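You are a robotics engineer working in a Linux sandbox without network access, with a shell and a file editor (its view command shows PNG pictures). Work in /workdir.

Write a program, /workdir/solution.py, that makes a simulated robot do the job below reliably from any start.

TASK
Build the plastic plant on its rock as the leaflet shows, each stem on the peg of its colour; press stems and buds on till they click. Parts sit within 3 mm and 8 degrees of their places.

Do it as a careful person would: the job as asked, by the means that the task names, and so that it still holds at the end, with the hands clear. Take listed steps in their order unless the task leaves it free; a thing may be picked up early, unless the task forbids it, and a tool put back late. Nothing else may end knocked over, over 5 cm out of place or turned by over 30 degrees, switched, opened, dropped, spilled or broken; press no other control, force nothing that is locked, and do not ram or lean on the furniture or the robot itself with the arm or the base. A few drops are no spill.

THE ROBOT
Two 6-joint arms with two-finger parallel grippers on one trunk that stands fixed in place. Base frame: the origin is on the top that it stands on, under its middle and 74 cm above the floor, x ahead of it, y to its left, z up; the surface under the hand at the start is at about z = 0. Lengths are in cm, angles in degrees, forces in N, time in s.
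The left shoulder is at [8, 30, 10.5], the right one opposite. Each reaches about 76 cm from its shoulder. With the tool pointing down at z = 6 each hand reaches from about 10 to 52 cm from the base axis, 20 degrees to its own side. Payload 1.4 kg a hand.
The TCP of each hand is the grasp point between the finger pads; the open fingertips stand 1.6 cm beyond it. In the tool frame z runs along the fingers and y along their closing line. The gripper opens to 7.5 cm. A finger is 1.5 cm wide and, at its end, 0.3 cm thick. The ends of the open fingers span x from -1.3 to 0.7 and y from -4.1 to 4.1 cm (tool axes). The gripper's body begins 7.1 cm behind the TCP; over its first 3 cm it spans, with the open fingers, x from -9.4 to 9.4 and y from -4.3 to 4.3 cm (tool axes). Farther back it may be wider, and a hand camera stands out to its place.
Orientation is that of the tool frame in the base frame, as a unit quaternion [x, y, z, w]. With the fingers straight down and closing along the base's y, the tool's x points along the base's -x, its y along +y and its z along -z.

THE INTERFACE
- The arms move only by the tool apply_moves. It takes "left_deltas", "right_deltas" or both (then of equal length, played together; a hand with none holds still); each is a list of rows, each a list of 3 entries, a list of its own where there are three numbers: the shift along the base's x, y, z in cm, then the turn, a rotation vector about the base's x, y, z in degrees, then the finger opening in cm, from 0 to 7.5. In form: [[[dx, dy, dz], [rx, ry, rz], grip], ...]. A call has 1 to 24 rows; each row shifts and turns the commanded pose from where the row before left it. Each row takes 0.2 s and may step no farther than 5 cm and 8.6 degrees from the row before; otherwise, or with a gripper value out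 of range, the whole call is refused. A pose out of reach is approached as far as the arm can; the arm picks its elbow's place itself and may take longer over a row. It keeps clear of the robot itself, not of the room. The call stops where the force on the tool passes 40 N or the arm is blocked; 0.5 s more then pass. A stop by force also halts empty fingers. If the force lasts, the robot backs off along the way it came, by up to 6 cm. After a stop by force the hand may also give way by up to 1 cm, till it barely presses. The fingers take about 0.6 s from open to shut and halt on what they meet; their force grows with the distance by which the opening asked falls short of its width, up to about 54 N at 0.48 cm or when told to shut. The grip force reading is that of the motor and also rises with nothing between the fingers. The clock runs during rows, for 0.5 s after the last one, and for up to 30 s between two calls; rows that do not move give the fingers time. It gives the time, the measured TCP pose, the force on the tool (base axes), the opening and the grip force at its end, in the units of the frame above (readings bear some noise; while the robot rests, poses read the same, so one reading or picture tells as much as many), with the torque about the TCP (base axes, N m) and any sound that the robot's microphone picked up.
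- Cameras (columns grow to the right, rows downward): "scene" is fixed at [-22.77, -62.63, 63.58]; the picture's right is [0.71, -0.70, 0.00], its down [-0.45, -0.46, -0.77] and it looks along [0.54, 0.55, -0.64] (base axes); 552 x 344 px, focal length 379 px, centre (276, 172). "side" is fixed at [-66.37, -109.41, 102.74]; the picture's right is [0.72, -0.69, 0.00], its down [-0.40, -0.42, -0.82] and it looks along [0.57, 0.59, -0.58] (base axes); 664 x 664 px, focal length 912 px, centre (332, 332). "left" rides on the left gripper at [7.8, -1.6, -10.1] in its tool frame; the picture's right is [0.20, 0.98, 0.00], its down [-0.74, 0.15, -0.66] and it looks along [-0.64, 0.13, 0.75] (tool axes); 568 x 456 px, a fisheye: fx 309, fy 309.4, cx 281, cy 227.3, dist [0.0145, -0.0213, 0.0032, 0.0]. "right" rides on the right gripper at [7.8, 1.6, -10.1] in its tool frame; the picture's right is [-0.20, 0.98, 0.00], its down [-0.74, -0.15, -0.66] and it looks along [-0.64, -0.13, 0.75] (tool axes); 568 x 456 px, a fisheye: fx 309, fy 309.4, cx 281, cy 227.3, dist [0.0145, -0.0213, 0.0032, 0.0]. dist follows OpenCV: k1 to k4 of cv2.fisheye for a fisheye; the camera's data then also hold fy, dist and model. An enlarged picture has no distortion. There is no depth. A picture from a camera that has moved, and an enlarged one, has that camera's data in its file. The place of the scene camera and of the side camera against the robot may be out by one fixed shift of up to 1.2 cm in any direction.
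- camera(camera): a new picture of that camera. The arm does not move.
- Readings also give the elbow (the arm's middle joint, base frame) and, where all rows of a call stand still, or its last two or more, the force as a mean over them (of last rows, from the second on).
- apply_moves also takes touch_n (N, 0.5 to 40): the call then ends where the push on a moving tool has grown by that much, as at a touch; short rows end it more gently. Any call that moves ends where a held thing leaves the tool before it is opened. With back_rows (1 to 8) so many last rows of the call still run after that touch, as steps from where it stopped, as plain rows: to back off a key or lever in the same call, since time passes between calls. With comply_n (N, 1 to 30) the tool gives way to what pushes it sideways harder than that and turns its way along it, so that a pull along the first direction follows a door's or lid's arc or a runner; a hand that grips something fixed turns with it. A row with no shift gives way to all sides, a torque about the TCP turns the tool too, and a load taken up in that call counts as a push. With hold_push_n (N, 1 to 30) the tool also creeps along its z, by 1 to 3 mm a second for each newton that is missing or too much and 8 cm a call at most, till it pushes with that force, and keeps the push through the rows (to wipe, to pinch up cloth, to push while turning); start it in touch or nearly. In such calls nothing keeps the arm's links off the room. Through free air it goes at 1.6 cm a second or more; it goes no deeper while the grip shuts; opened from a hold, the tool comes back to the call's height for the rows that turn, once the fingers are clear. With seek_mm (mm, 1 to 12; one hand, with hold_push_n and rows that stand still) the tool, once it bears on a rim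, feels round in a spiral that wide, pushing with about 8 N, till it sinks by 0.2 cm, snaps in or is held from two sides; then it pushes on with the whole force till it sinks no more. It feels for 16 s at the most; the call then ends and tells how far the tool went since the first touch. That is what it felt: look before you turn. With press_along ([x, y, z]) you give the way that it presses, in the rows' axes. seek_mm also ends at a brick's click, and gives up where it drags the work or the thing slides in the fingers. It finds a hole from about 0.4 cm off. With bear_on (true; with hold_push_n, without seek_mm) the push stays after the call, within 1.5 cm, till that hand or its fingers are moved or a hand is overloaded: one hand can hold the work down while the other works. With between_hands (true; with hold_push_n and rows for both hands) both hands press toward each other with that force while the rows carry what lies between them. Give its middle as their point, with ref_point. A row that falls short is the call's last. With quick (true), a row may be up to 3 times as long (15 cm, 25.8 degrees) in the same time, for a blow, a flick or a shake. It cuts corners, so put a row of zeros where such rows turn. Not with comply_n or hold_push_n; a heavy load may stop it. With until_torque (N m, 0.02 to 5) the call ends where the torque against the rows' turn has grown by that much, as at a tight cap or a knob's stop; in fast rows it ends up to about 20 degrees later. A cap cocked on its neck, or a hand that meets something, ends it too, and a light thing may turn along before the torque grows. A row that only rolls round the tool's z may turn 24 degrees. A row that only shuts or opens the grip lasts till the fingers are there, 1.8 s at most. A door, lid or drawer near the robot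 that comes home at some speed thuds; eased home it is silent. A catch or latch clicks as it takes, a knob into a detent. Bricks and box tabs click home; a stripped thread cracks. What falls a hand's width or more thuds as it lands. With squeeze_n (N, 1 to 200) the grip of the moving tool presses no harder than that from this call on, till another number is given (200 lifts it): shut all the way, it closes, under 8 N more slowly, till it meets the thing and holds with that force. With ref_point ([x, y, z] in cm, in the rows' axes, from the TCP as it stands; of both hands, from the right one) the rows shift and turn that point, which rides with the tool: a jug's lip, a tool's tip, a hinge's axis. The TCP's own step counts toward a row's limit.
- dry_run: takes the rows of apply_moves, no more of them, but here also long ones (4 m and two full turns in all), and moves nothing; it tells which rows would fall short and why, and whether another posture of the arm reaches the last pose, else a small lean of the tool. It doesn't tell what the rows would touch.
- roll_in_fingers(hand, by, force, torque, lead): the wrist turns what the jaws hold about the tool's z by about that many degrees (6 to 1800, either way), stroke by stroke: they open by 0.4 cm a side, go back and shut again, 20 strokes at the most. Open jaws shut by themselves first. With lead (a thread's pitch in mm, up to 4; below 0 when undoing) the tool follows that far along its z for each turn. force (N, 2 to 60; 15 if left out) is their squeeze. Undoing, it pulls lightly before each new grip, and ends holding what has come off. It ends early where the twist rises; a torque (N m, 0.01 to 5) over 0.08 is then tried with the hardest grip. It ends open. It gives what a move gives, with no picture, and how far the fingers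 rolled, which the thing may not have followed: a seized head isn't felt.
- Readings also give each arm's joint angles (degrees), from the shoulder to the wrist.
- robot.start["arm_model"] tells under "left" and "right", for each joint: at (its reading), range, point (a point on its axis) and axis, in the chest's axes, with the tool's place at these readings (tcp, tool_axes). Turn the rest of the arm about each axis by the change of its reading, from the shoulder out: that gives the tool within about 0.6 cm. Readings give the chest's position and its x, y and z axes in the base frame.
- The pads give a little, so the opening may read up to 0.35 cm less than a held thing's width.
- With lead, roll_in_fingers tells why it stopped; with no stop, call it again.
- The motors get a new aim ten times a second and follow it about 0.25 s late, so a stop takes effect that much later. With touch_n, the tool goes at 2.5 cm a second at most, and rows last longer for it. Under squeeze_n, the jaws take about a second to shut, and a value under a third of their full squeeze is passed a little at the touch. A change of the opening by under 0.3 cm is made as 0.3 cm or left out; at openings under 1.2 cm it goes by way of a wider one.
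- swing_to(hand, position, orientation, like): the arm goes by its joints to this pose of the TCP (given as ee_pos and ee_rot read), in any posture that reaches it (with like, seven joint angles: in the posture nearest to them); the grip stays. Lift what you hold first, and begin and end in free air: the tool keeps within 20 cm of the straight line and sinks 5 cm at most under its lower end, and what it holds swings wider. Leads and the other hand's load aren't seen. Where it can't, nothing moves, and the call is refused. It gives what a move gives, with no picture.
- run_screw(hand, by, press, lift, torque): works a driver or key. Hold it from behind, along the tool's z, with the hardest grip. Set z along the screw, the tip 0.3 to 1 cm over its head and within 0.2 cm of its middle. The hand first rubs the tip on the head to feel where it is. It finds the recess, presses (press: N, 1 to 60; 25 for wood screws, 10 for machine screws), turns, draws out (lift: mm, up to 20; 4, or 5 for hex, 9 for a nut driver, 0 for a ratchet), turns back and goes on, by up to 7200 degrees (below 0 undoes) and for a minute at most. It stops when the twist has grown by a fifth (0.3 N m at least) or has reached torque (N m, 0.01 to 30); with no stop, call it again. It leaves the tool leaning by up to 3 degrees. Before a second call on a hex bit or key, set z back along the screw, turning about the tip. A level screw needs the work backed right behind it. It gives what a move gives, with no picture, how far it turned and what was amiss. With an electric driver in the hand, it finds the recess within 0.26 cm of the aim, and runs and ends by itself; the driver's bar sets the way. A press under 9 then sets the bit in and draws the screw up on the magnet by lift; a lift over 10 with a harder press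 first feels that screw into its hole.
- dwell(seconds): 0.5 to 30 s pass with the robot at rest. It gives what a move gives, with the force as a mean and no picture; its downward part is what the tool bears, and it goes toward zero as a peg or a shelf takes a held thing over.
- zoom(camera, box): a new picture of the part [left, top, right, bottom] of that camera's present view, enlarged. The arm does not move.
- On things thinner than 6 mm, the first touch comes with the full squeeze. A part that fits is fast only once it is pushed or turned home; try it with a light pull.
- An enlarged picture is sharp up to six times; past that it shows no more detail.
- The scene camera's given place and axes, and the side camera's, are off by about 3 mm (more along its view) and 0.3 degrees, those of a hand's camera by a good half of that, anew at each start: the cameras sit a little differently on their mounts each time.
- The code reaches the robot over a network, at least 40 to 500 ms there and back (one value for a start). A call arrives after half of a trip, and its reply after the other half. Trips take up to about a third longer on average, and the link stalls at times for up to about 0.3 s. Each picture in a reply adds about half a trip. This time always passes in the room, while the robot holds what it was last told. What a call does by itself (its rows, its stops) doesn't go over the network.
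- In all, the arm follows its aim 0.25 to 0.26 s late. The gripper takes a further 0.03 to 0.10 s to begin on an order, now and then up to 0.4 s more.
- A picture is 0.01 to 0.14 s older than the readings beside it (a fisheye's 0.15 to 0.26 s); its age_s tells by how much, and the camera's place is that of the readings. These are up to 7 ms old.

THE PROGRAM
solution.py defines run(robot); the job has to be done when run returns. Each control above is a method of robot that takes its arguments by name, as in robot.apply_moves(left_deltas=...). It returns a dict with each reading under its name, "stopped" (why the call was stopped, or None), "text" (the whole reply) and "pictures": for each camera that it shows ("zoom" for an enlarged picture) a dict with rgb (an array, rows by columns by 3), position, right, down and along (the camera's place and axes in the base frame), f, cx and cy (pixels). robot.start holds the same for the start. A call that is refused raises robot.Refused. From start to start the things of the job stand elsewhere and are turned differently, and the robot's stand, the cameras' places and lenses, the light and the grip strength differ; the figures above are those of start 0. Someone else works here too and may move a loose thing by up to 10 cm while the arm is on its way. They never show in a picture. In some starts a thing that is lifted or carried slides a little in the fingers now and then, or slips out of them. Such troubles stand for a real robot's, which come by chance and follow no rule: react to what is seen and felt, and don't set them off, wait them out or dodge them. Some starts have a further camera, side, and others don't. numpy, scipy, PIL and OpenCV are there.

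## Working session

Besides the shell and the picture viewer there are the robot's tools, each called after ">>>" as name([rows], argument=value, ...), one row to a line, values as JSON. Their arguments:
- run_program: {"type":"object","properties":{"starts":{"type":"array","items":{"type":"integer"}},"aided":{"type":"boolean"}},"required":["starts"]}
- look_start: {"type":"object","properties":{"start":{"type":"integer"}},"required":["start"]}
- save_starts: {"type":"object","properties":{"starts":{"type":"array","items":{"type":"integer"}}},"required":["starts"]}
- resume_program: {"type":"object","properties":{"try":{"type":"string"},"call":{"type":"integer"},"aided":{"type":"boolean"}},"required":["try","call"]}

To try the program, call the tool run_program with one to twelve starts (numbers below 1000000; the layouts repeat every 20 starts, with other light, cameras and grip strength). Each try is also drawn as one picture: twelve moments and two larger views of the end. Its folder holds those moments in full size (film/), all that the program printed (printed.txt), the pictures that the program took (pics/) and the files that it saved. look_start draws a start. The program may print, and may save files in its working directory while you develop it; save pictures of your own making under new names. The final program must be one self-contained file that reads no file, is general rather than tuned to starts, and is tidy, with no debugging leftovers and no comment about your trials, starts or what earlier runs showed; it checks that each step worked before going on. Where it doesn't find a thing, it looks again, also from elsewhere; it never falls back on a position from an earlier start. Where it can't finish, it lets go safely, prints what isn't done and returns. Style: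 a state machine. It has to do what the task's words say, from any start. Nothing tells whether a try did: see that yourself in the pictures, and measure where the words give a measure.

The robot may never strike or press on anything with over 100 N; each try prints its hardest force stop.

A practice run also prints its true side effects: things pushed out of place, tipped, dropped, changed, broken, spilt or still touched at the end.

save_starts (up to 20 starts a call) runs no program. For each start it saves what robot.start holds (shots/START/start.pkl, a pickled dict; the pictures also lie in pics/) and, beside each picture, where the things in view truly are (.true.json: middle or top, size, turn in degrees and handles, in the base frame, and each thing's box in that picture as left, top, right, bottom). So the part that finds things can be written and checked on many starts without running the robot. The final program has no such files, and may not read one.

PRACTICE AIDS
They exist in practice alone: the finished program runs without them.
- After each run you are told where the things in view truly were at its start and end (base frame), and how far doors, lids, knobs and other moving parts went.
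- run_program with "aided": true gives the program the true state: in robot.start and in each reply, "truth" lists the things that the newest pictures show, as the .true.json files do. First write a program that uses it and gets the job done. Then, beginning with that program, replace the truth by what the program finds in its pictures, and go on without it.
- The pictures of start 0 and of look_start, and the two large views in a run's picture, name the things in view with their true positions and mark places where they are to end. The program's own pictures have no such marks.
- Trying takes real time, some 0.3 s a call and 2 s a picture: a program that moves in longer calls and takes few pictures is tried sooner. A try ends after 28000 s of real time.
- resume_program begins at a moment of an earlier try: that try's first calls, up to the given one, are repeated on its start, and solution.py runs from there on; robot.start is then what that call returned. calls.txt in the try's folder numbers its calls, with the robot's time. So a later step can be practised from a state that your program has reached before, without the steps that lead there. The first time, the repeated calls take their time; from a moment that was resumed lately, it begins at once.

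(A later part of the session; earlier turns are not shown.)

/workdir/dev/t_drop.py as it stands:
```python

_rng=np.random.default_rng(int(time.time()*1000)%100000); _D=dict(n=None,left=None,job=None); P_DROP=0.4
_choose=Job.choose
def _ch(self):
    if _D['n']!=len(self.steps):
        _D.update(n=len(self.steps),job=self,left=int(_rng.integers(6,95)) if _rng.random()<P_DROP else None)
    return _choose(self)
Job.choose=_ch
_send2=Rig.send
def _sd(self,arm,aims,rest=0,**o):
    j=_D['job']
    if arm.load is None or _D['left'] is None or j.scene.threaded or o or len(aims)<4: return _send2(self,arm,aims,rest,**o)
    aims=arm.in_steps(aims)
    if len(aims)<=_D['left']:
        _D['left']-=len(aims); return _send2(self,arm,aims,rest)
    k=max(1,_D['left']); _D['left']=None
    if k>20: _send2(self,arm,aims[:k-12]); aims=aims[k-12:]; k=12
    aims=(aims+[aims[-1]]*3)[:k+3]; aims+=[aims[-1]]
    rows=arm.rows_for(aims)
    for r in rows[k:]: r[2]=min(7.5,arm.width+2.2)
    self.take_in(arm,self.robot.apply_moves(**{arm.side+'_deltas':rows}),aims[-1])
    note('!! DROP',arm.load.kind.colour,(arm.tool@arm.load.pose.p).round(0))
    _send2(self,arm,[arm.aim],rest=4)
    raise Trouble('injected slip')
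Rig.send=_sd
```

```bash
cd /workdir; cat b.sh; wc -l src/*.py dev/dbg.py dev/t_drop.py; cat src/a_head.py
```

```text
#!/bin/bash
cd /workdir; cat src/a_head.py src/b_vision.py src/c_arm.py src/d_plan.py src/e_find.py "$@" dev/dbg.py > solution.py; python3 -c "import solution"
   216 src/a_head.py
   250 src/b_vision.py
   330 src/c_arm.py
   566 src/d_plan.py
   358 src/e_find.py
   536 src/f_job.py
   115 dev/dbg.py
    25 dev/t_drop.py
  2396 total
"""Builds the plastic plant on its rock.

One hand carries a part while the other one watches from the side. Outline models of the parts
are fitted to both hand cameras' pictures, and the part is steered until its hole is over its
peg or stem. Lengths are in cm, angles in degrees, forces in N.
"""
import heapq
from collections import Counter
from dataclasses import dataclass
from enum import Enum, auto
from functools import lru_cache
from itertools import combinations, islice, product

import cv2
import numpy as np
from scipy.optimize import least_squares
from scipy.spatial import cKDTree
from scipy.spatial.transform import Rotation

# --------------------------------------------------------------------------------------------
# Geometry

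UP = np.array([0.0, 0.0, 1.0])
norm = np.linalg.norm


def unit(v):
    return v / (norm(v, axis=-1, keepdims=True) + 1e-12)


def turn(axis, angle):
    """Rotation matrix about the base's x (0), y (1) or z (2)."""
    c, s = np.cos(np.radians(angle)), np.sin(np.radians(angle))
    i, j = (axis + 1) % 3, (axis + 2) % 3
    matrix = np.eye(3)
    matrix[i, i], matrix[i, j], matrix[j, i], matrix[j, j] = c, -s, s, c
    return matrix


def rotation(vector):
    return Rotation.from_rotvec(vector, degrees=True).as_matrix()


def rotation_vector(matrix):
    return Rotation.from_matrix(matrix).as_rotvec(degrees=True)


def angle_between(a, b):
    return np.degrees(np.arctan2(norm(np.cross(a, b)), a @ b))


def swing(a, b):
    """The shortest rotation that takes direction a to direction b."""
    axis = np.cross(a, b)
    return rotation(unit(axis if norm(axis) > 1e-9 else np.roll(a, 1)) * angle_between(a, b))


def bearing(v):
    return np.degrees(np.arctan2(v[1], v[0]))


def wrap(angle, period=360.0):
    return (angle + period / 2) % period - period / 2


def leaning(yaw, pitch):
    """Tool orientation with the fingers tipped from straight down toward the bearing yaw."""
    return turn(2, yaw) @ turn(1, -pitch) @ np.diag([-1.0, 1.0, -1.0])


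class Pose:
    def __init__(self, p, R=None):
        self.p = np.array(p, float)
        self.R = np.eye(3) if R is None else np.array(R, float)

    def __matmul__(self, other):
        if isinstance(other, Pose):
            return Pose(self.R @ other.p + self.p, self.R @ other.R)
        return np.asarray(other, float) @ self.R.T + self.p

    @property
    def axis(self):
        return self.R[:, 2]

    def inverse(self):
        return Pose(-self.R.T @ self.p, self.R.T)

    def shifted(self, by):
        return Pose(self.p + by, self.R)

    def turned(self, matrix, about=None):
        about = self.p if about is None else about
        return Pose(about + matrix @ (self.p - about), matrix @ self.R)

    @property
    def tilt(self):
        return angle_between(self.axis, UP)

    def along(self, distance):
        return self.p + self.axis * distance


class Shape:
    """A union of convex pieces, each given by its corners."""

    def __init__(self, *pieces):
        self.pieces = pieces
        self.corners = np.concatenate(pieces)
        self.starts = np.cumsum([0] + [len(piece) for piece in pieces])

    def placed(self, pose):
        return Shape(*[pose @ piece for piece in self.pieces])


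def lathe(*profile, sides=24):
    """Corners of a convex solid of revolution from (radius, height) pairs."""
    a = np.linspace(0, 2 * np.pi, sides, endpoint=False)
    return np.concatenate([np.c_[r * np.cos(a), r * np.sin(a), np.full(sides, z)]
                           for r, z in profile])


# --------------------------------------------------------------------------------------------
# The kit. Every part has its origin at the mouth of its hole and its z along the hole.

PLANT = {  # stem colour: its rings from the bottom up, and its bud
    "white": (("green", "red", "yellow"), "orange"),
    "black": (("green", "teal", "teal", "red", "yellow"), "purple"),
    "brown": (("green", "green", "teal", "teal", "red", "yellow"), "pink"),
}
STEPS = [  # (stem, part) in the leaflet's order
    *((stem, stem) for stem in PLANT),
    *((stem, ring) for colour in ("green", "teal", "red", "yellow")
      for stem, (rings, _) in PLANT.items() for ring in rings if ring == colour),
    *((stem, bud) for stem, (_, bud) in PLANT.items())]
PEG_PLACES = {"white": 7.0, "black": -7.0, "brown": 0.0}  # along the rock
STAGGER = 25.0     # turn of each ring's leaves against those under it
HUB_HEIGHT = 1.8   # also that of a stem's socket
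HOLE_DEPTH = 0.9
PEG_HEIGHT = 0.95
ROD_RADIUS = 0.2
LEAF_TIPS = 0.78   # their height on the hub
ROCK_TOP = 1.9
TRAY_FLOOR = 0.4
STEM_LENGTH = {stem: HUB_HEIGHT * (1 + len(rings)) + HOLE_DEPTH for stem, (rings, _) in PLANT.items()}
HUES = {"green": (122, 24), "teal": (170, 20), "red": (2, 14), "yellow": (47, 14),
        "purple": (265, 25), "pink": (334, 15), "orange": (24, 12), "brown": (18, 13)}


def blade(length, width):
    """Flat outline of a leaf that points along x."""
    steps = ((0.0, 0.25), (0.32, 0.8), (0.62, 1.0), (0.86, 0.6), (1.0, 0.07))
    return np.array([[t * length, side * w * width / 2] for t, w in steps for side in (1, -1)])


def ring_shape(count, slope, blades):
    hub = lathe((0.59, 0), (0.635, 0.05), (0.635, HUB_HEIGHT - 0.05), (0.59, HUB_HEIGHT))
    leaves = [np.array([[x + 0.55, y, 0.15 + slope * x + face]
                        for x, y in flat for face in (-0.012, 0.012)]) for flat in blades]
    return Shape(hub, *[leaf @ turn(2, 360 / count * i).T for i in range(count) for leaf in leaves])


def frond():
    blades = [blade(2.33, 0.22)]
    for i, length in enumerate((0.6, 0.74, 0.8, 0.78, 0.69, 0.52)):
        for side in (1, -1):
            blades.append(blade(length, 0.18) @ turn(2, side * 65)[:2, :2].T + [0.53 + 0.278 * i, 0])
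    return blades


def rod_piece(bottom, top):
    return lathe((ROD_RADIUS, bottom), (ROD_RADIUS, top - 0.06), (0.14, top), sides=16)


SOCKET = lathe((0.7, 0), (0.7, HUB_HEIGHT))
DISC = lathe((1.35, -0.02), (1.35, 0), sides=40)
PEG = Shape(DISC, lathe((0.3, 0), (0.3, PEG_HEIGHT - 0.11), (0.2, PEG_HEIGHT)))
BUD = Shape(lathe((0.64, 0), (0.64, 1.34)),
            lathe((0.7, 1.31), (0.88, 1.54), (0.98, 2.01), (0.82, 2.6), (0.39, 3.12)))


@dataclass(eq=False)
class Kind:
    form: str
    colour: str
    shape: Shape
    radius: float       # of the whole part
    height: float
    grip_height: float  # where the fingers take it
    grip_width: float
    period: float = 0.0  # turn after which it looks the same; 0 for round parts

    @property
    def grip_depth(self):
        """How far beyond the TCP the fingers hold it."""
        return 1.0 if self.period else 0.6

    @property
    def opening(self):
        return max(2.6, self.grip_width + 1.3)


def ring_kind(colour, count, slope, blades):
    shape = ring_shape(count, slope, blades)
    return Kind("ring", colour, shape, shape.corners[:, 0].max(), HUB_HEIGHT, 1.6, 1.27, 360 / count)


KINDS = {kind.colour: kind for kind in (
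    ring_kind("green", 6, 0.245, [blade(2.52, 1.34)]),
    ring_kind("teal", 6, 0.26, frond()),
    ring_kind("red", 7, 0.32, [blade(1.92, 0.82)]),
    ring_kind("yellow", 8, 0.41, [blade(1.55, 0.54)]),
    *(Kind("bud", bud, BUD, 1.0, 3.15, 2.0, 1.85) for _, bud in PLANT.values()),
    *(Kind("stem", colour, Shape(SOCKET, rod_piece(HUB_HEIGHT, length)), 0.7, length,
           max(3.6, length - 6.0), 2 * ROD_RADIUS) for colour, length in STEM_LENGTH.items()))}
DISCS = {stem: Kind("disc", stem, Shape(DISC), 1.35, 0, 0, 0) for stem in PLANT}  # under the pegs
```

```bash
cd /workdir; cat src/f_job.py
```

```text
# --------------------------------------------------------------------------------------------
# Watching a part over its stem

@dataclass
class Fix:
    """What the cameras tell of a held part and the tip that it is to go on."""
    shift: np.ndarray  # from the part's mouth to the tip
    lean: np.ndarray   # the rotation vector that would make their axes agree
    spin: float = 0.0  # the turn that would set a ring's leaves right

    @property
    def twist(self):
        return self.lean + UP * self.spin


def triangulate(views, parts, tips):
    """Joins the fits in the carrier's and the watcher's pictures. Only differences within one
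    picture count, so that the errors in the cameras' places drop out."""
    across = [unit(np.cross(tip.p - view.pose.p, tip.axis)) for view, tip in zip(views, tips)]
    upward = unit(np.cross(across[1], tips[1].p - views[1].pose.p))
    apart = [tip.p - part.p for part, tip in zip(parts, tips)]
    shift = np.linalg.solve(across + [upward], [across[0] @ apart[0], across[1] @ apart[1], upward @ apart[1]])
    lean = np.linalg.solve([np.cross(part.axis, n) for part, n in zip(parts, across)] + [parts[0].axis],
                           [-np.degrees(n @ part.axis) for part, n in zip(parts, across)] + [0])
    return Fix(shift, lean)


class Tracker:
    """Follows a held part and its stem's tip in the cameras of the carrying and the watching hand."""

    def __init__(self, rig, scene, arm, stem):
        self.rig, self.arm, self.eye, self.load, self.stem = rig, arm, rig.other(arm), arm.load, stem
        self.goal, self.spike = scene.spike(stem)
        self.collar = scene.fitted([stem])[-1] if arm.load.kind.form == "bud" else None
        self.tip = self.own_tip = self.goal  # as the watcher sees it, and as the carrier does
        self.parallax = np.zeros(3)          # from the carrier's sight of a thing to the watcher's
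        self.doubt = 1.8                     # of these, in cm

    def fit_tip(self, view, guess, reach, known=False):
        """The tip's pose in a picture. A short tip is looked for over the ring that it stands out of.

        known: whether the guess comes from this very camera posture, so that it stands if the tip is in shadow.
        """
        hidden = None
        if self.collar and reach > 0.4:
            kind, pose = self.collar.kind, self.collar.pose.shifted(guess.p - self.goal.p)
            ring = match(view, kind.shape, kind.colour, spun(pose, 16), reach)
            if ring.quality > 0.45:
                guess, reach = Pose(ring.pose.along(HUB_HEIGHT + HOLE_DEPTH)), 0.25
            if view.pose.p[2] < guess.p[2] - HOLE_DEPTH:
                hidden = Shape(kind.shape.pieces[0] - UP * (HUB_HEIGHT + HOLE_DEPTH))
        found = match(view, self.spike, self.stem, rocked(view, guess, 3), reach, (0.2 + reach / 5, 1.5), hidden)
        if found.quality > (0.4 if reach < 0.5 else 0.55):
            return found.pose
        if not known:
            raise Trouble("the %s stem's tip is not in sight" % self.stem)
        return guess

    def find_tip(self):
        self.tip = self.fit_tip(self.rig.look(self.eye, self.goal.p - UP, 5.0), self.goal, 2.5)
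        self.parallax = self.tip.p - self.goal.p

    def fit_load(self, arm, reach):
        """A picture from one hand's camera with the held part covered, and the part's pose in it."""
        kind = self.load.kind
        guess = (self.arm.tool @ self.load.pose).shifted(self.parallax * (arm is self.eye))
        view = self.rig.look(arm, guess.p - UP * 0.5, max(kind.radius + 0.4, 2.6) + max(0, self.doubt - 0.8))
        jaws = fingers(self.arm.width).placed(self.load.pose.inverse())
        span = 50 if kind.form == "bud" and reach > 1 else 6
        guesses = spun(guess, 8) if kind.period else rocked(view, guess, span, 1.5 + span // 20)
        found = match(view, kind.shape, kind.colour, guesses, reach, (0.2 + reach / 3, 1.5), jaws)
        if found.quality < 0.45:
            raise Trouble("the %s hand's camera does not see the part" % arm.side)
        view.cover(kind.shape, found.pose)
        view.cover(jaws, found.pose)
        return view, found.pose

    def fix(self):
        kind = self.load.kind
        own_view, own = self.fit_load(self.arm, 0.5)
        self.load.pose = self.arm.tool.inverse() @ own
        side_view, side = self.fit_load(self.eye, self.doubt)
        self.parallax = side.p - own.p
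        if not kind.period:
            self.tip = self.fit_tip(side_view, self.tip, 0.4, known=True)
        own_tip = self.fit_tip(own_view, self.own_tip, self.doubt)
        fix = triangulate([own_view, side_view], [own, side], [own_tip, self.tip])
        if kind.period:
            fix.spin = wrap(bearing(self.goal.R[:, 0]) - bearing(own.R[:, 0]), kind.period)
        self.own_tip, self.doubt = Pose(own.p + fix.shift), 0.7
        return fix

    def adopt(self, fix):
        """Takes the part's lean, which its own hand's camera hardly sees, from the watcher."""
        own = self.arm.tool @ self.load.pose
        own = own.turned(swing(own.axis, rotation(-fix.lean) @ UP), self.arm.tool.along(0.8))
        self.load.pose = self.arm.tool.inverse() @ own

    def depth(self):
        """How far the tip has gone into the part; 0 if the part has slipped past it."""
        view, side = self.fit_load(self.eye, 1.0)
        mouth, tip, below = view.project(np.array([side.p, self.tip.p, self.tip.p - UP]))
        depth = (mouth - tip) @ (below - tip) / norm(below - tip) ** 2
        return depth * (norm(tip + depth * (below - tip) - mouth) < 0.6 * view.scale(side.p))


# --------------------------------------------------------------------------------------------
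# The job

SQUEEZE = {"ring": 20, "stem": 200, "bud": 200}
LEAF_SQUEEZE = 8
LEAN_LIMIT = {"ring": 2.5, "stem": 2.5, "bud": 4.5}
SPIN_LIMIT, SPIN_TOLERANCE = 2.5, 4.0  # of a ring's leaves: over its stem, and in its place
LONGEST_SLIDE, LAST_SLIDE = 6.5, 4.0  # of a ring down its stem: in the fingers, and by itself
ENTERED = 0.22  # a tip that is so deep in a part has found its hole
TRIES, REGRIPS = 10, 5  # for each step


def grips(arm, part):
    """Whether the fingers stand as far apart as they should on this part."""
    least = 0.9 if part.rough else max(0.15, part.grip_width - 0.4 - 2.0 * part.upturned)
    return least < arm.width < part.grip_width + 0.4


class State(Enum):
    SURVEY = auto()
    CHOOSE = auto()
    APPROACH = auto()
    GRASP = auto()
    SET_DOWN = auto()
    HOLD_OUT = auto()
    TAKE_OVER = auto()
    CARRY = auto()
    ALIGN = auto()
    INSERT = auto()
    SLIDE = auto()
    PRESS = auto()
    TWIST = auto()
    RELEASE = auto()
    CONFIRM = auto()
    RECOVER = auto()
    GIVE_UP = auto()
    DONE = auto()


class Job:
    """The state machine. Each state is the method of its name and returns the next state."""

    def __init__(self, robot):
        self.rig, self.scene = Rig(robot), Scene()
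        self.planner = Planner(self.rig, self.scene)
        self.finder = Finder(self.rig, self.scene, self.planner)
        self.state = State.SURVEY
        self.steps, self.given_up, self.flaws = list(STEPS), [], []
        self.plan = self.tracker = self.target = None
        self.mishaps = self.regrips = 0
        self.put_aside = False  # whether this step's part has been put down before

    def run(self):
        while self.state is not State.DONE:
            try:
                self.state = getattr(self, self.state.name.lower())()
            except (Trouble, np.linalg.LinAlgError, self.rig.robot.Refused) as trouble:
                print("%s: %s" % (self.state.name.lower(), trouble))
                self.mishaps += 1
                if self.state is State.GIVE_UP:
                    break
                self.state = State.RECOVER if self.mishaps < TRIES + 4 else State.GIVE_UP
        self.report()

    def report(self):
        for stem in PLANT:
            left = [colour + " " + KINDS[colour].form for at, colour in self.given_up + self.steps if at == stem]
            if left:
                print("not done at the %s peg: %s" % (stem, ", ".join(left)))
        for flaw in self.flaws:
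            print("not done:", flaw)

    @property
    def stem(self):
        return self.steps[0][0]

    @property
    def kind(self):
        return KINDS[self.steps[0][1]]

    @property
    def due(self):
        """This step's part, in its place."""
        return Part(self.kind, self.scene.seat(self.stem, len(self.scene.built[self.stem])))

    @property
    def arm(self):
        return self.plan.arm

    @property
    def load(self):
        return self.plan and self.arm.load

    @property
    def mouth(self):
        return self.arm.tool @ self.load.pose.p

    def holding(self):
        return self.load is not None and grips(self.arm, self.plan.part)

    def onward(self):
        """The state that the plan has next for a part in the hand."""
        if self.plan.spot or self.plan.part.rough:
            return State.SET_DOWN
        return State.HOLD_OUT if self.plan.passed else State.CARRY

    def see_load(self):
        if not self.finder.inspect_load(self.arm):
            raise Trouble("the part is not seen in the fingers")

    def let_go(self):
        """Opens the fingers and draws them off the part."""
        arm, opening = self.arm, self.plan.part.opening
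        self.rig.grip(arm, opening)
        arm.load = None
        clear = self.planner.stand_off(arm, arm.tool, opening)
        self.rig.glide(arm, arm.tool.shifted(UP * 4) if clear is None else arm.forward(clear))

    def seen_on_stem(self):
        """Looks whether this step's part is on its stem, and notes how it is turned."""
        due = self.due
        pose = self.finder.overlook(due, self.arm)
        if pose:
            self.scene.threaded = Part(self.kind, due.pose.turned(turn(2, due.spin_to(pose))))
        return pose is not None

    def go_on(self, steps):
        self.steps, self.mishaps, self.regrips, self.put_aside = steps, 0, 0, False
        self.scene.threaded, self.rig.clicked = None, False
        return State.CHOOSE

    def survey(self):
        """Finds the rock and the parts. A part that is not on the table may be on its stem."""
        wanted = [KINDS[colour] for _, colour in self.steps]
        self.finder.survey(wanted)
        if self.scene.rock is None:
            raise Trouble("the rock is not in sight")
        self.scene.enclose()
        if self.plan and self.kind in self.finder.missing(wanted):
            if self.seen_on_stem() or (self.scene.threaded and self.kind.period):
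                return State.CONFIRM
        self.scene.threaded = None
        return State.CHOOSE

    def choose(self):
        if not self.steps:
            for arm in sorted(self.rig.arms, key=lambda arm: self.plan is not None and arm is not self.arm):
                self.planner.park(arm)
            return State.DONE
        parts = [part for part in self.scene.loose if part.kind is self.kind]
        if not parts:
            raise Trouble("no %s %s is in sight" % (self.kind.colour, self.kind.form))
        self.plan = self.planner.plan(parts, self.stem)
        return State.APPROACH

    def approach(self):
        """Goes near the part and looks at it afresh."""
        arm, part, kind = self.arm, self.plan.part, self.kind
        self.planner.failed.append((arm, self.plan.tool))
        self.planner.make_room(arm, part.pose.p)
        arm.opening = part.opening
        self.planner.go(arm, self.planner.stand_off(arm, self.plan.tool, part.opening))
        if self.scene.threaded:
            pose = self.finder.inspect_threaded(arm, part, 8)
            if pose is None:
                return State.CONFIRM
            self.plan.follow(pose)
            return State.GRASP
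        found = self.finder.inspect(arm, kind, [part.pose] + resting(kind, part.middle * [1, 1, 0]), 2.5)
        if found.quality < (0.55 if kind.form == "stem" else 0.62):
            raise Trouble("the part is not where it was")
        before = part.pose
        self.plan.follow(settled(found.pose))
        if norm(part.pose.p - before.p) > 2.5 or angle_between(before.axis, part.pose.axis) > 12:
            self.mishaps += 1
            return State.CHOOSE
        return State.GRASP

    def grasp(self):
        arm, part, kind = self.arm, self.plan.part, self.kind
        self.rig.straddle(arm, self.plan.tool, 0.0 if part.standing else -0.6)
        self.rig.grip(arm, 0, LEAF_SQUEEZE if part.upturned else SQUEEZE[kind.form])
        arm.load = Part(kind, arm.tool.inverse() @ part.pose)
        part.rough |= part.upturned and not self.holding()
        if not self.holding():
            raise Trouble("the fingers did not close on the part")
        self.planner.failed.pop()
        if self.scene.threaded and kind.period:
            return State.TWIST
        if self.scene.threaded:
            self.finder.inspect_load(arm)
            return State.PRESS
        self.scene.loose.remove(part)
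        if kind.period and part.pose.tilt < 1:
            self.scene.vacant.append(part.pose.p)
        self.rig.glide(arm, arm.tool.shifted(UP * 3))
        if not part.rough:
            self.see_load()
        return self.onward()

    def hold_out(self):
        """Holds the part out, top first, toward the other hand."""
        offer = self.planner.offer(self.arm, self.load, self.arm.width)
        if offer is None:
            self.mishaps += 1
            return State.SET_DOWN
        self.planner.park(self.rig.other(self.arm))
        self.planner.go(self.arm, offer)
        self.see_load()
        return State.TAKE_OVER

    def take_over(self):
        """Takes the part with the other hand, as if it stood on the table."""
        giver, taker, kind = self.arm, self.rig.other(self.arm), self.kind
        plans = self.planner.receptions(giver, giver.joints, giver.width, Part(kind, giver.tool @ self.load.pose))
        if not plans:
            raise Trouble("the other hand cannot get at the part")
        plan = plans[self.mishaps % len(plans)]
        taker.opening = kind.opening
        self.planner.go(taker, taker.solve(plan.ready))
        found = self.finder.inspect(taker, kind, spun(plan.part.pose, 16 * bool(kind.period)), 2.5)
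        note("offer %.2f" % found.quality, found.pose.p - plan.part.pose.p, "tilt %.0f" % found.pose.tilt, angle_between(found.pose.axis, plan.part.pose.axis), taker.joints)
        if found.quality < 0.55:
            raise Trouble("the other hand does not see the part")
        plan.follow(found.pose)
        self.rig.glide(taker, plan.ready)
        self.rig.glide(taker, plan.tool, 0.5)
        self.rig.look(taker, plan.part.middle, 5)  # note(
        self.rig.grip(taker, 0, SQUEEZE[kind.form])
        note("taker", taker.width, taker.force, giver.width, giver.force, taker.tool.R.T @ (taker.tool.p - plan.tool.p))
        if abs(taker.width - kind.grip_width) > 0.4:
            self.rig.grip(taker, kind.opening)
            self.rig.glide(taker, plan.ready)
            raise Trouble("the other hand did not close on the part")
        self.rig.grip(giver, self.plan.part.opening)
        giver.load, taker.load = None, Part(kind, taker.tool.inverse() @ plan.part.pose)
        plan.part.pose = Pose(self.plan.part.middle * [1, 1, 0], turn(2, bearing(plan.tool.R[:, 1])))
        plan.tool = plan.part.pose @ taker.load.pose.inverse()
        self.plan = plan
        for arm in (giver, taker):
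            self.rig.glide(arm, arm.tool.shifted(-4 * arm.tool.axis))
        self.planner.park(giver)
        self.see_load()
        return State.CARRY

    def set_down(self):
        """Puts the part on the table: at the planned spot, or else wherever it can go."""
        arm, part = self.arm, self.plan.part
        for spot in filter(None, [self.plan.spot, *self.planner.set_downs(arm, part, self.load), part.pose]):
            tool = self.plan.tool if spot is part.pose else spot @ self.load.pose.inverse()
            try:
                self.planner.make_room(arm, spot.p)
                self.planner.go(arm, arm.solve(tool.shifted(UP * 3), 0.0))
                self.rig.descend(arm, tool, self.load.pose.p, 1.5, 0.3, -0.4)
            except NoWay:
                continue
            self.scene.loose.append(Part(self.kind, spot))
            self.finder.trace(self.scene.loose[-1])
            self.mishaps += part.rough or self.put_aside
            self.put_aside = True
            self.let_go()
            return State.CHOOSE if self.mishaps < TRIES else State.RECOVER
        raise NoWay("the part cannot be put down")

    def carry(self):
        """Brings the watching hand to its post and the part over its stem."""
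        arm, eye = self.arm, self.rig.other(self.arm)
        placing = (self.planner.placing(arm, self.load, self.stem, variant=self.mishaps)
                   or self.planner.placing(arm, self.load, self.stem, spare=-0.3))
        if placing is None:
            self.mishaps += 1
            note("!! cannot go on as held")
            return State.SET_DOWN
        hover, watch = placing
        eye.opening = 7.5
        if self.planner.hinders(arm, watch, self.stem):
            self.planner.park(arm)
        self.planner.go(eye, watch)
        self.tracker = Tracker(self.rig, self.scene, arm, self.stem)
        self.tracker.find_tip()
        self.planner.go(arm, arm.raised(hover, 1.5))
        self.rig.move(arm, [arm.raised(hover, 0.7 * (self.kind.form == "bud"))])
        return State.ALIGN

    def align(self):
        """Steers the part till lowering it by the shoulder brings its mouth on the tip."""
        arm = self.arm
        for attempt in range(12):
            fix = self.tracker.fix()
            point, tip = self.load.pose.p, self.mouth + fix.shift
            miss = arm.miss(self.mouth, fix.shift)
            gap = -max(fix.shift[2], arm.split(self.mouth, fix.shift)[1][2, 2])
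            room = 0.35 + 2.5 * abs(arm.jacobian(arm.joints, tip)[2, WRIST_PITCH])
            near = 0.45 if self.kind.form == "bud" else room + 0.2
            note("align", attempt, fix.shift, fix.twist.round(1), "miss %.2f gap %.2f" % (miss, gap))
            if norm(fix.twist) > 10:
                self.tracker.adopt(fix)
                raise Trouble("the part sits askew in the fingers")
            straight = max(norm(fix.lean) - LEAN_LIMIT[self.kind.form], abs(fix.spin) - SPIN_LIMIT) < 0.15 * attempt
            if straight and miss < 0.06 + 0.005 * attempt and 0 < gap < 1.7 * near:
                self.target = tip
                self.tracker.adopt(fix)
                return State.INSERT
            goal = arm.tool.turned(rotation(fix.twist * (not straight)), self.mouth).shifted(fix.shift)
            if gap < room - 0.3:
                self.rig.nod(arm, room + 0.3 - gap, point)
            if straight and miss < 0.6 and gap < room + 0.9:
                self.rig.steer(arm, point, tip, 0.04)
                self.rig.lower(arm, point, tip, near)
            else:
                self.rig.descend(arm, goal, point, room + 1.2, 0.1, near + 0.2 * (attempt == 0))
        raise Trouble("the part does not come to rest over the tip")

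    def insert(self):
        """Lowers the part onto the tip and sees that it has gone over it."""
        arm, point = self.arm, self.load.pose.p
        self.rig.lower(arm, point, self.target, -0.6)
        depth = self.tracker.depth()
        note("insert", 0, "%.2f" % depth, arm.force)
        if depth < ENTERED:
            self.rig.press(arm, arm.tool, point, 2.5, 1.3, False)
            self.rig.relax(arm)
            depth = self.tracker.depth()
            note("insert", 1, "%.2f" % depth, arm.force)
        if depth < ENTERED:
            self.rig.nod(arm, 1.0 + max(0, (self.target - self.mouth)[2]), point)
            self.mishaps += 1
            note("!! rests on the tip")
            return State.ALIGN if self.mishaps < TRIES else State.RECOVER
        self.target, self.scene.threaded = self.mouth + UP * depth, self.due
        can_press = self.kind.form != "ring" and angle_between(arm.tool.axis, -UP) < 45
        return State.PRESS if can_press else State.SLIDE

    def slide(self):
        """Takes the part down its stem till it has only a short way left to slide by itself."""
        arm, way = self.arm, norm(self.tracker.goal.p - self.scene.threaded.pose.p)
        depth = self.planner.slide(arm, self.stem, min(way - LAST_SLIDE, LONGEST_SLIDE))
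        if depth > 1.5:
            self.rig.glide(arm, arm.tool.shifted(-UP * depth))
            note("slid %.1f" % depth, arm.force)
            self.rig.relax(arm)
        else:
            self.rig.lower(arm, self.load.pose.p, self.target, -1.0)
        return State.RELEASE

    def press(self):
        """Sets the part straight and pushes ever harder till it clicks."""
        arm = self.arm
        start = arm.tool.turned(swing((arm.tool @ self.load.pose).axis, UP), self.mouth)
        note("lean", rotation_vector(start.R @ arm.tool.R.T))
        for force in range(5, min(21 + 6 * self.regrips, 33), 3):
            if not self.rig.clicked:
                self.rig.press(arm, start, self.load.pose.p, force, 2.0 * (force > 12), self.kind.form == "stem")
                note("press", force, arm.tool.p - start.p, arm.force, arm.width)
        self.rig.relax(arm)
        return State.RELEASE

    def twist(self):
        """Turns a ring on its stem till its leaves stand as the leaflet shows."""
        arm, ring = self.arm, self.scene.threaded
        self.rig.glide(arm, arm.tool.shifted(UP * 0.3))
        for attempt in range(3):
            if angle_between(arm.tool.axis, -UP) < 45:  # else the camera sees the leaves edge-on
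                ring.pose = self.finder.inspect_threaded(arm, ring, 40) or ring.pose
            spin = ring.spin_to(self.due.pose)
            note("twist", spin, arm.force)
            if abs(spin) < 1.5:
                break
            self.rig.glide(arm, arm.tool.turned(turn(2, spin), self.mouth))
            self.rig.relax(arm)
            ring.pose = ring.pose.turned(turn(2, spin))
        return State.RELEASE

    def release(self):
        self.let_go()
        return State.CONFIRM if self.seen_on_stem() or self.rig.clicked else State.SURVEY

    def confirm(self):
        """Counts the part as fitted, or takes it again to turn it or to press it home."""
        spin = self.scene.threaded.spin_to(self.due.pose)
        if not (abs(spin) < SPIN_TOLERANCE if self.kind.period else self.rig.clicked):
            self.regrips += 1
            note("!! no click" if not spin else "!! spun %.0f" % spin)
            plan = self.planner.regrip(self.scene.threaded, spin) if self.regrips < REGRIPS else None
            if plan:
                self.plan, self.mishaps = plan, 0
                return State.APPROACH
            self.flaws.append("the %s %s at the %s peg %s" % (
                self.kind.colour, self.kind.form, self.stem, "is turned wrongly" if spin else "has not clicked"))
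        self.scene.built[self.stem].append(self.kind)
        return self.go_on(self.steps[1:])

    def recover(self):
        """Gets clear and tries again; after too many tries it leaves that stem as it is."""
        if not self.steps:
            return State.DONE
        if self.load and self.scene.threaded:
            return State.RELEASE
        if self.holding():
            self.rig.glide(self.arm, self.arm.tool.shifted(UP * 3))
            self.planner.park(self.rig.other(self.arm))
            if self.mishaps >= TRIES:
                return State.SET_DOWN
            self.planner.park(self.arm)
            return self.onward() if self.finder.inspect_load(self.arm) else State.SET_DOWN
        if self.load:
            lost = Part(self.kind, self.arm.tool @ self.load.pose)
            self.finder.trace(lost)
            self.let_go()
            if norm((lost.pose.p - self.due.pose.p)[:2]) < 8 and self.seen_on_stem():
                return State.CONFIRM
        if self.scene.threaded and (self.rig.clicked or self.seen_on_stem()):
            return State.CONFIRM
        if self.mishaps < TRIES:
            return State.SURVEY
        self.given_up += [step for step in self.steps if step[0] == self.stem]
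        return self.go_on([step for step in self.steps if step not in self.given_up])

    def give_up(self):
        """The last resort: lowers a held part straight down till it rests, and lets go of it."""
        if self.load:
            corners = (self.arm.tool @ self.load.pose) @ self.kind.shape.corners
            self.rig.feel_down(self.arm, corners[:, 2].min())
            self.let_go()
        return State.DONE


def run(robot):
    Job(robot).run()
```

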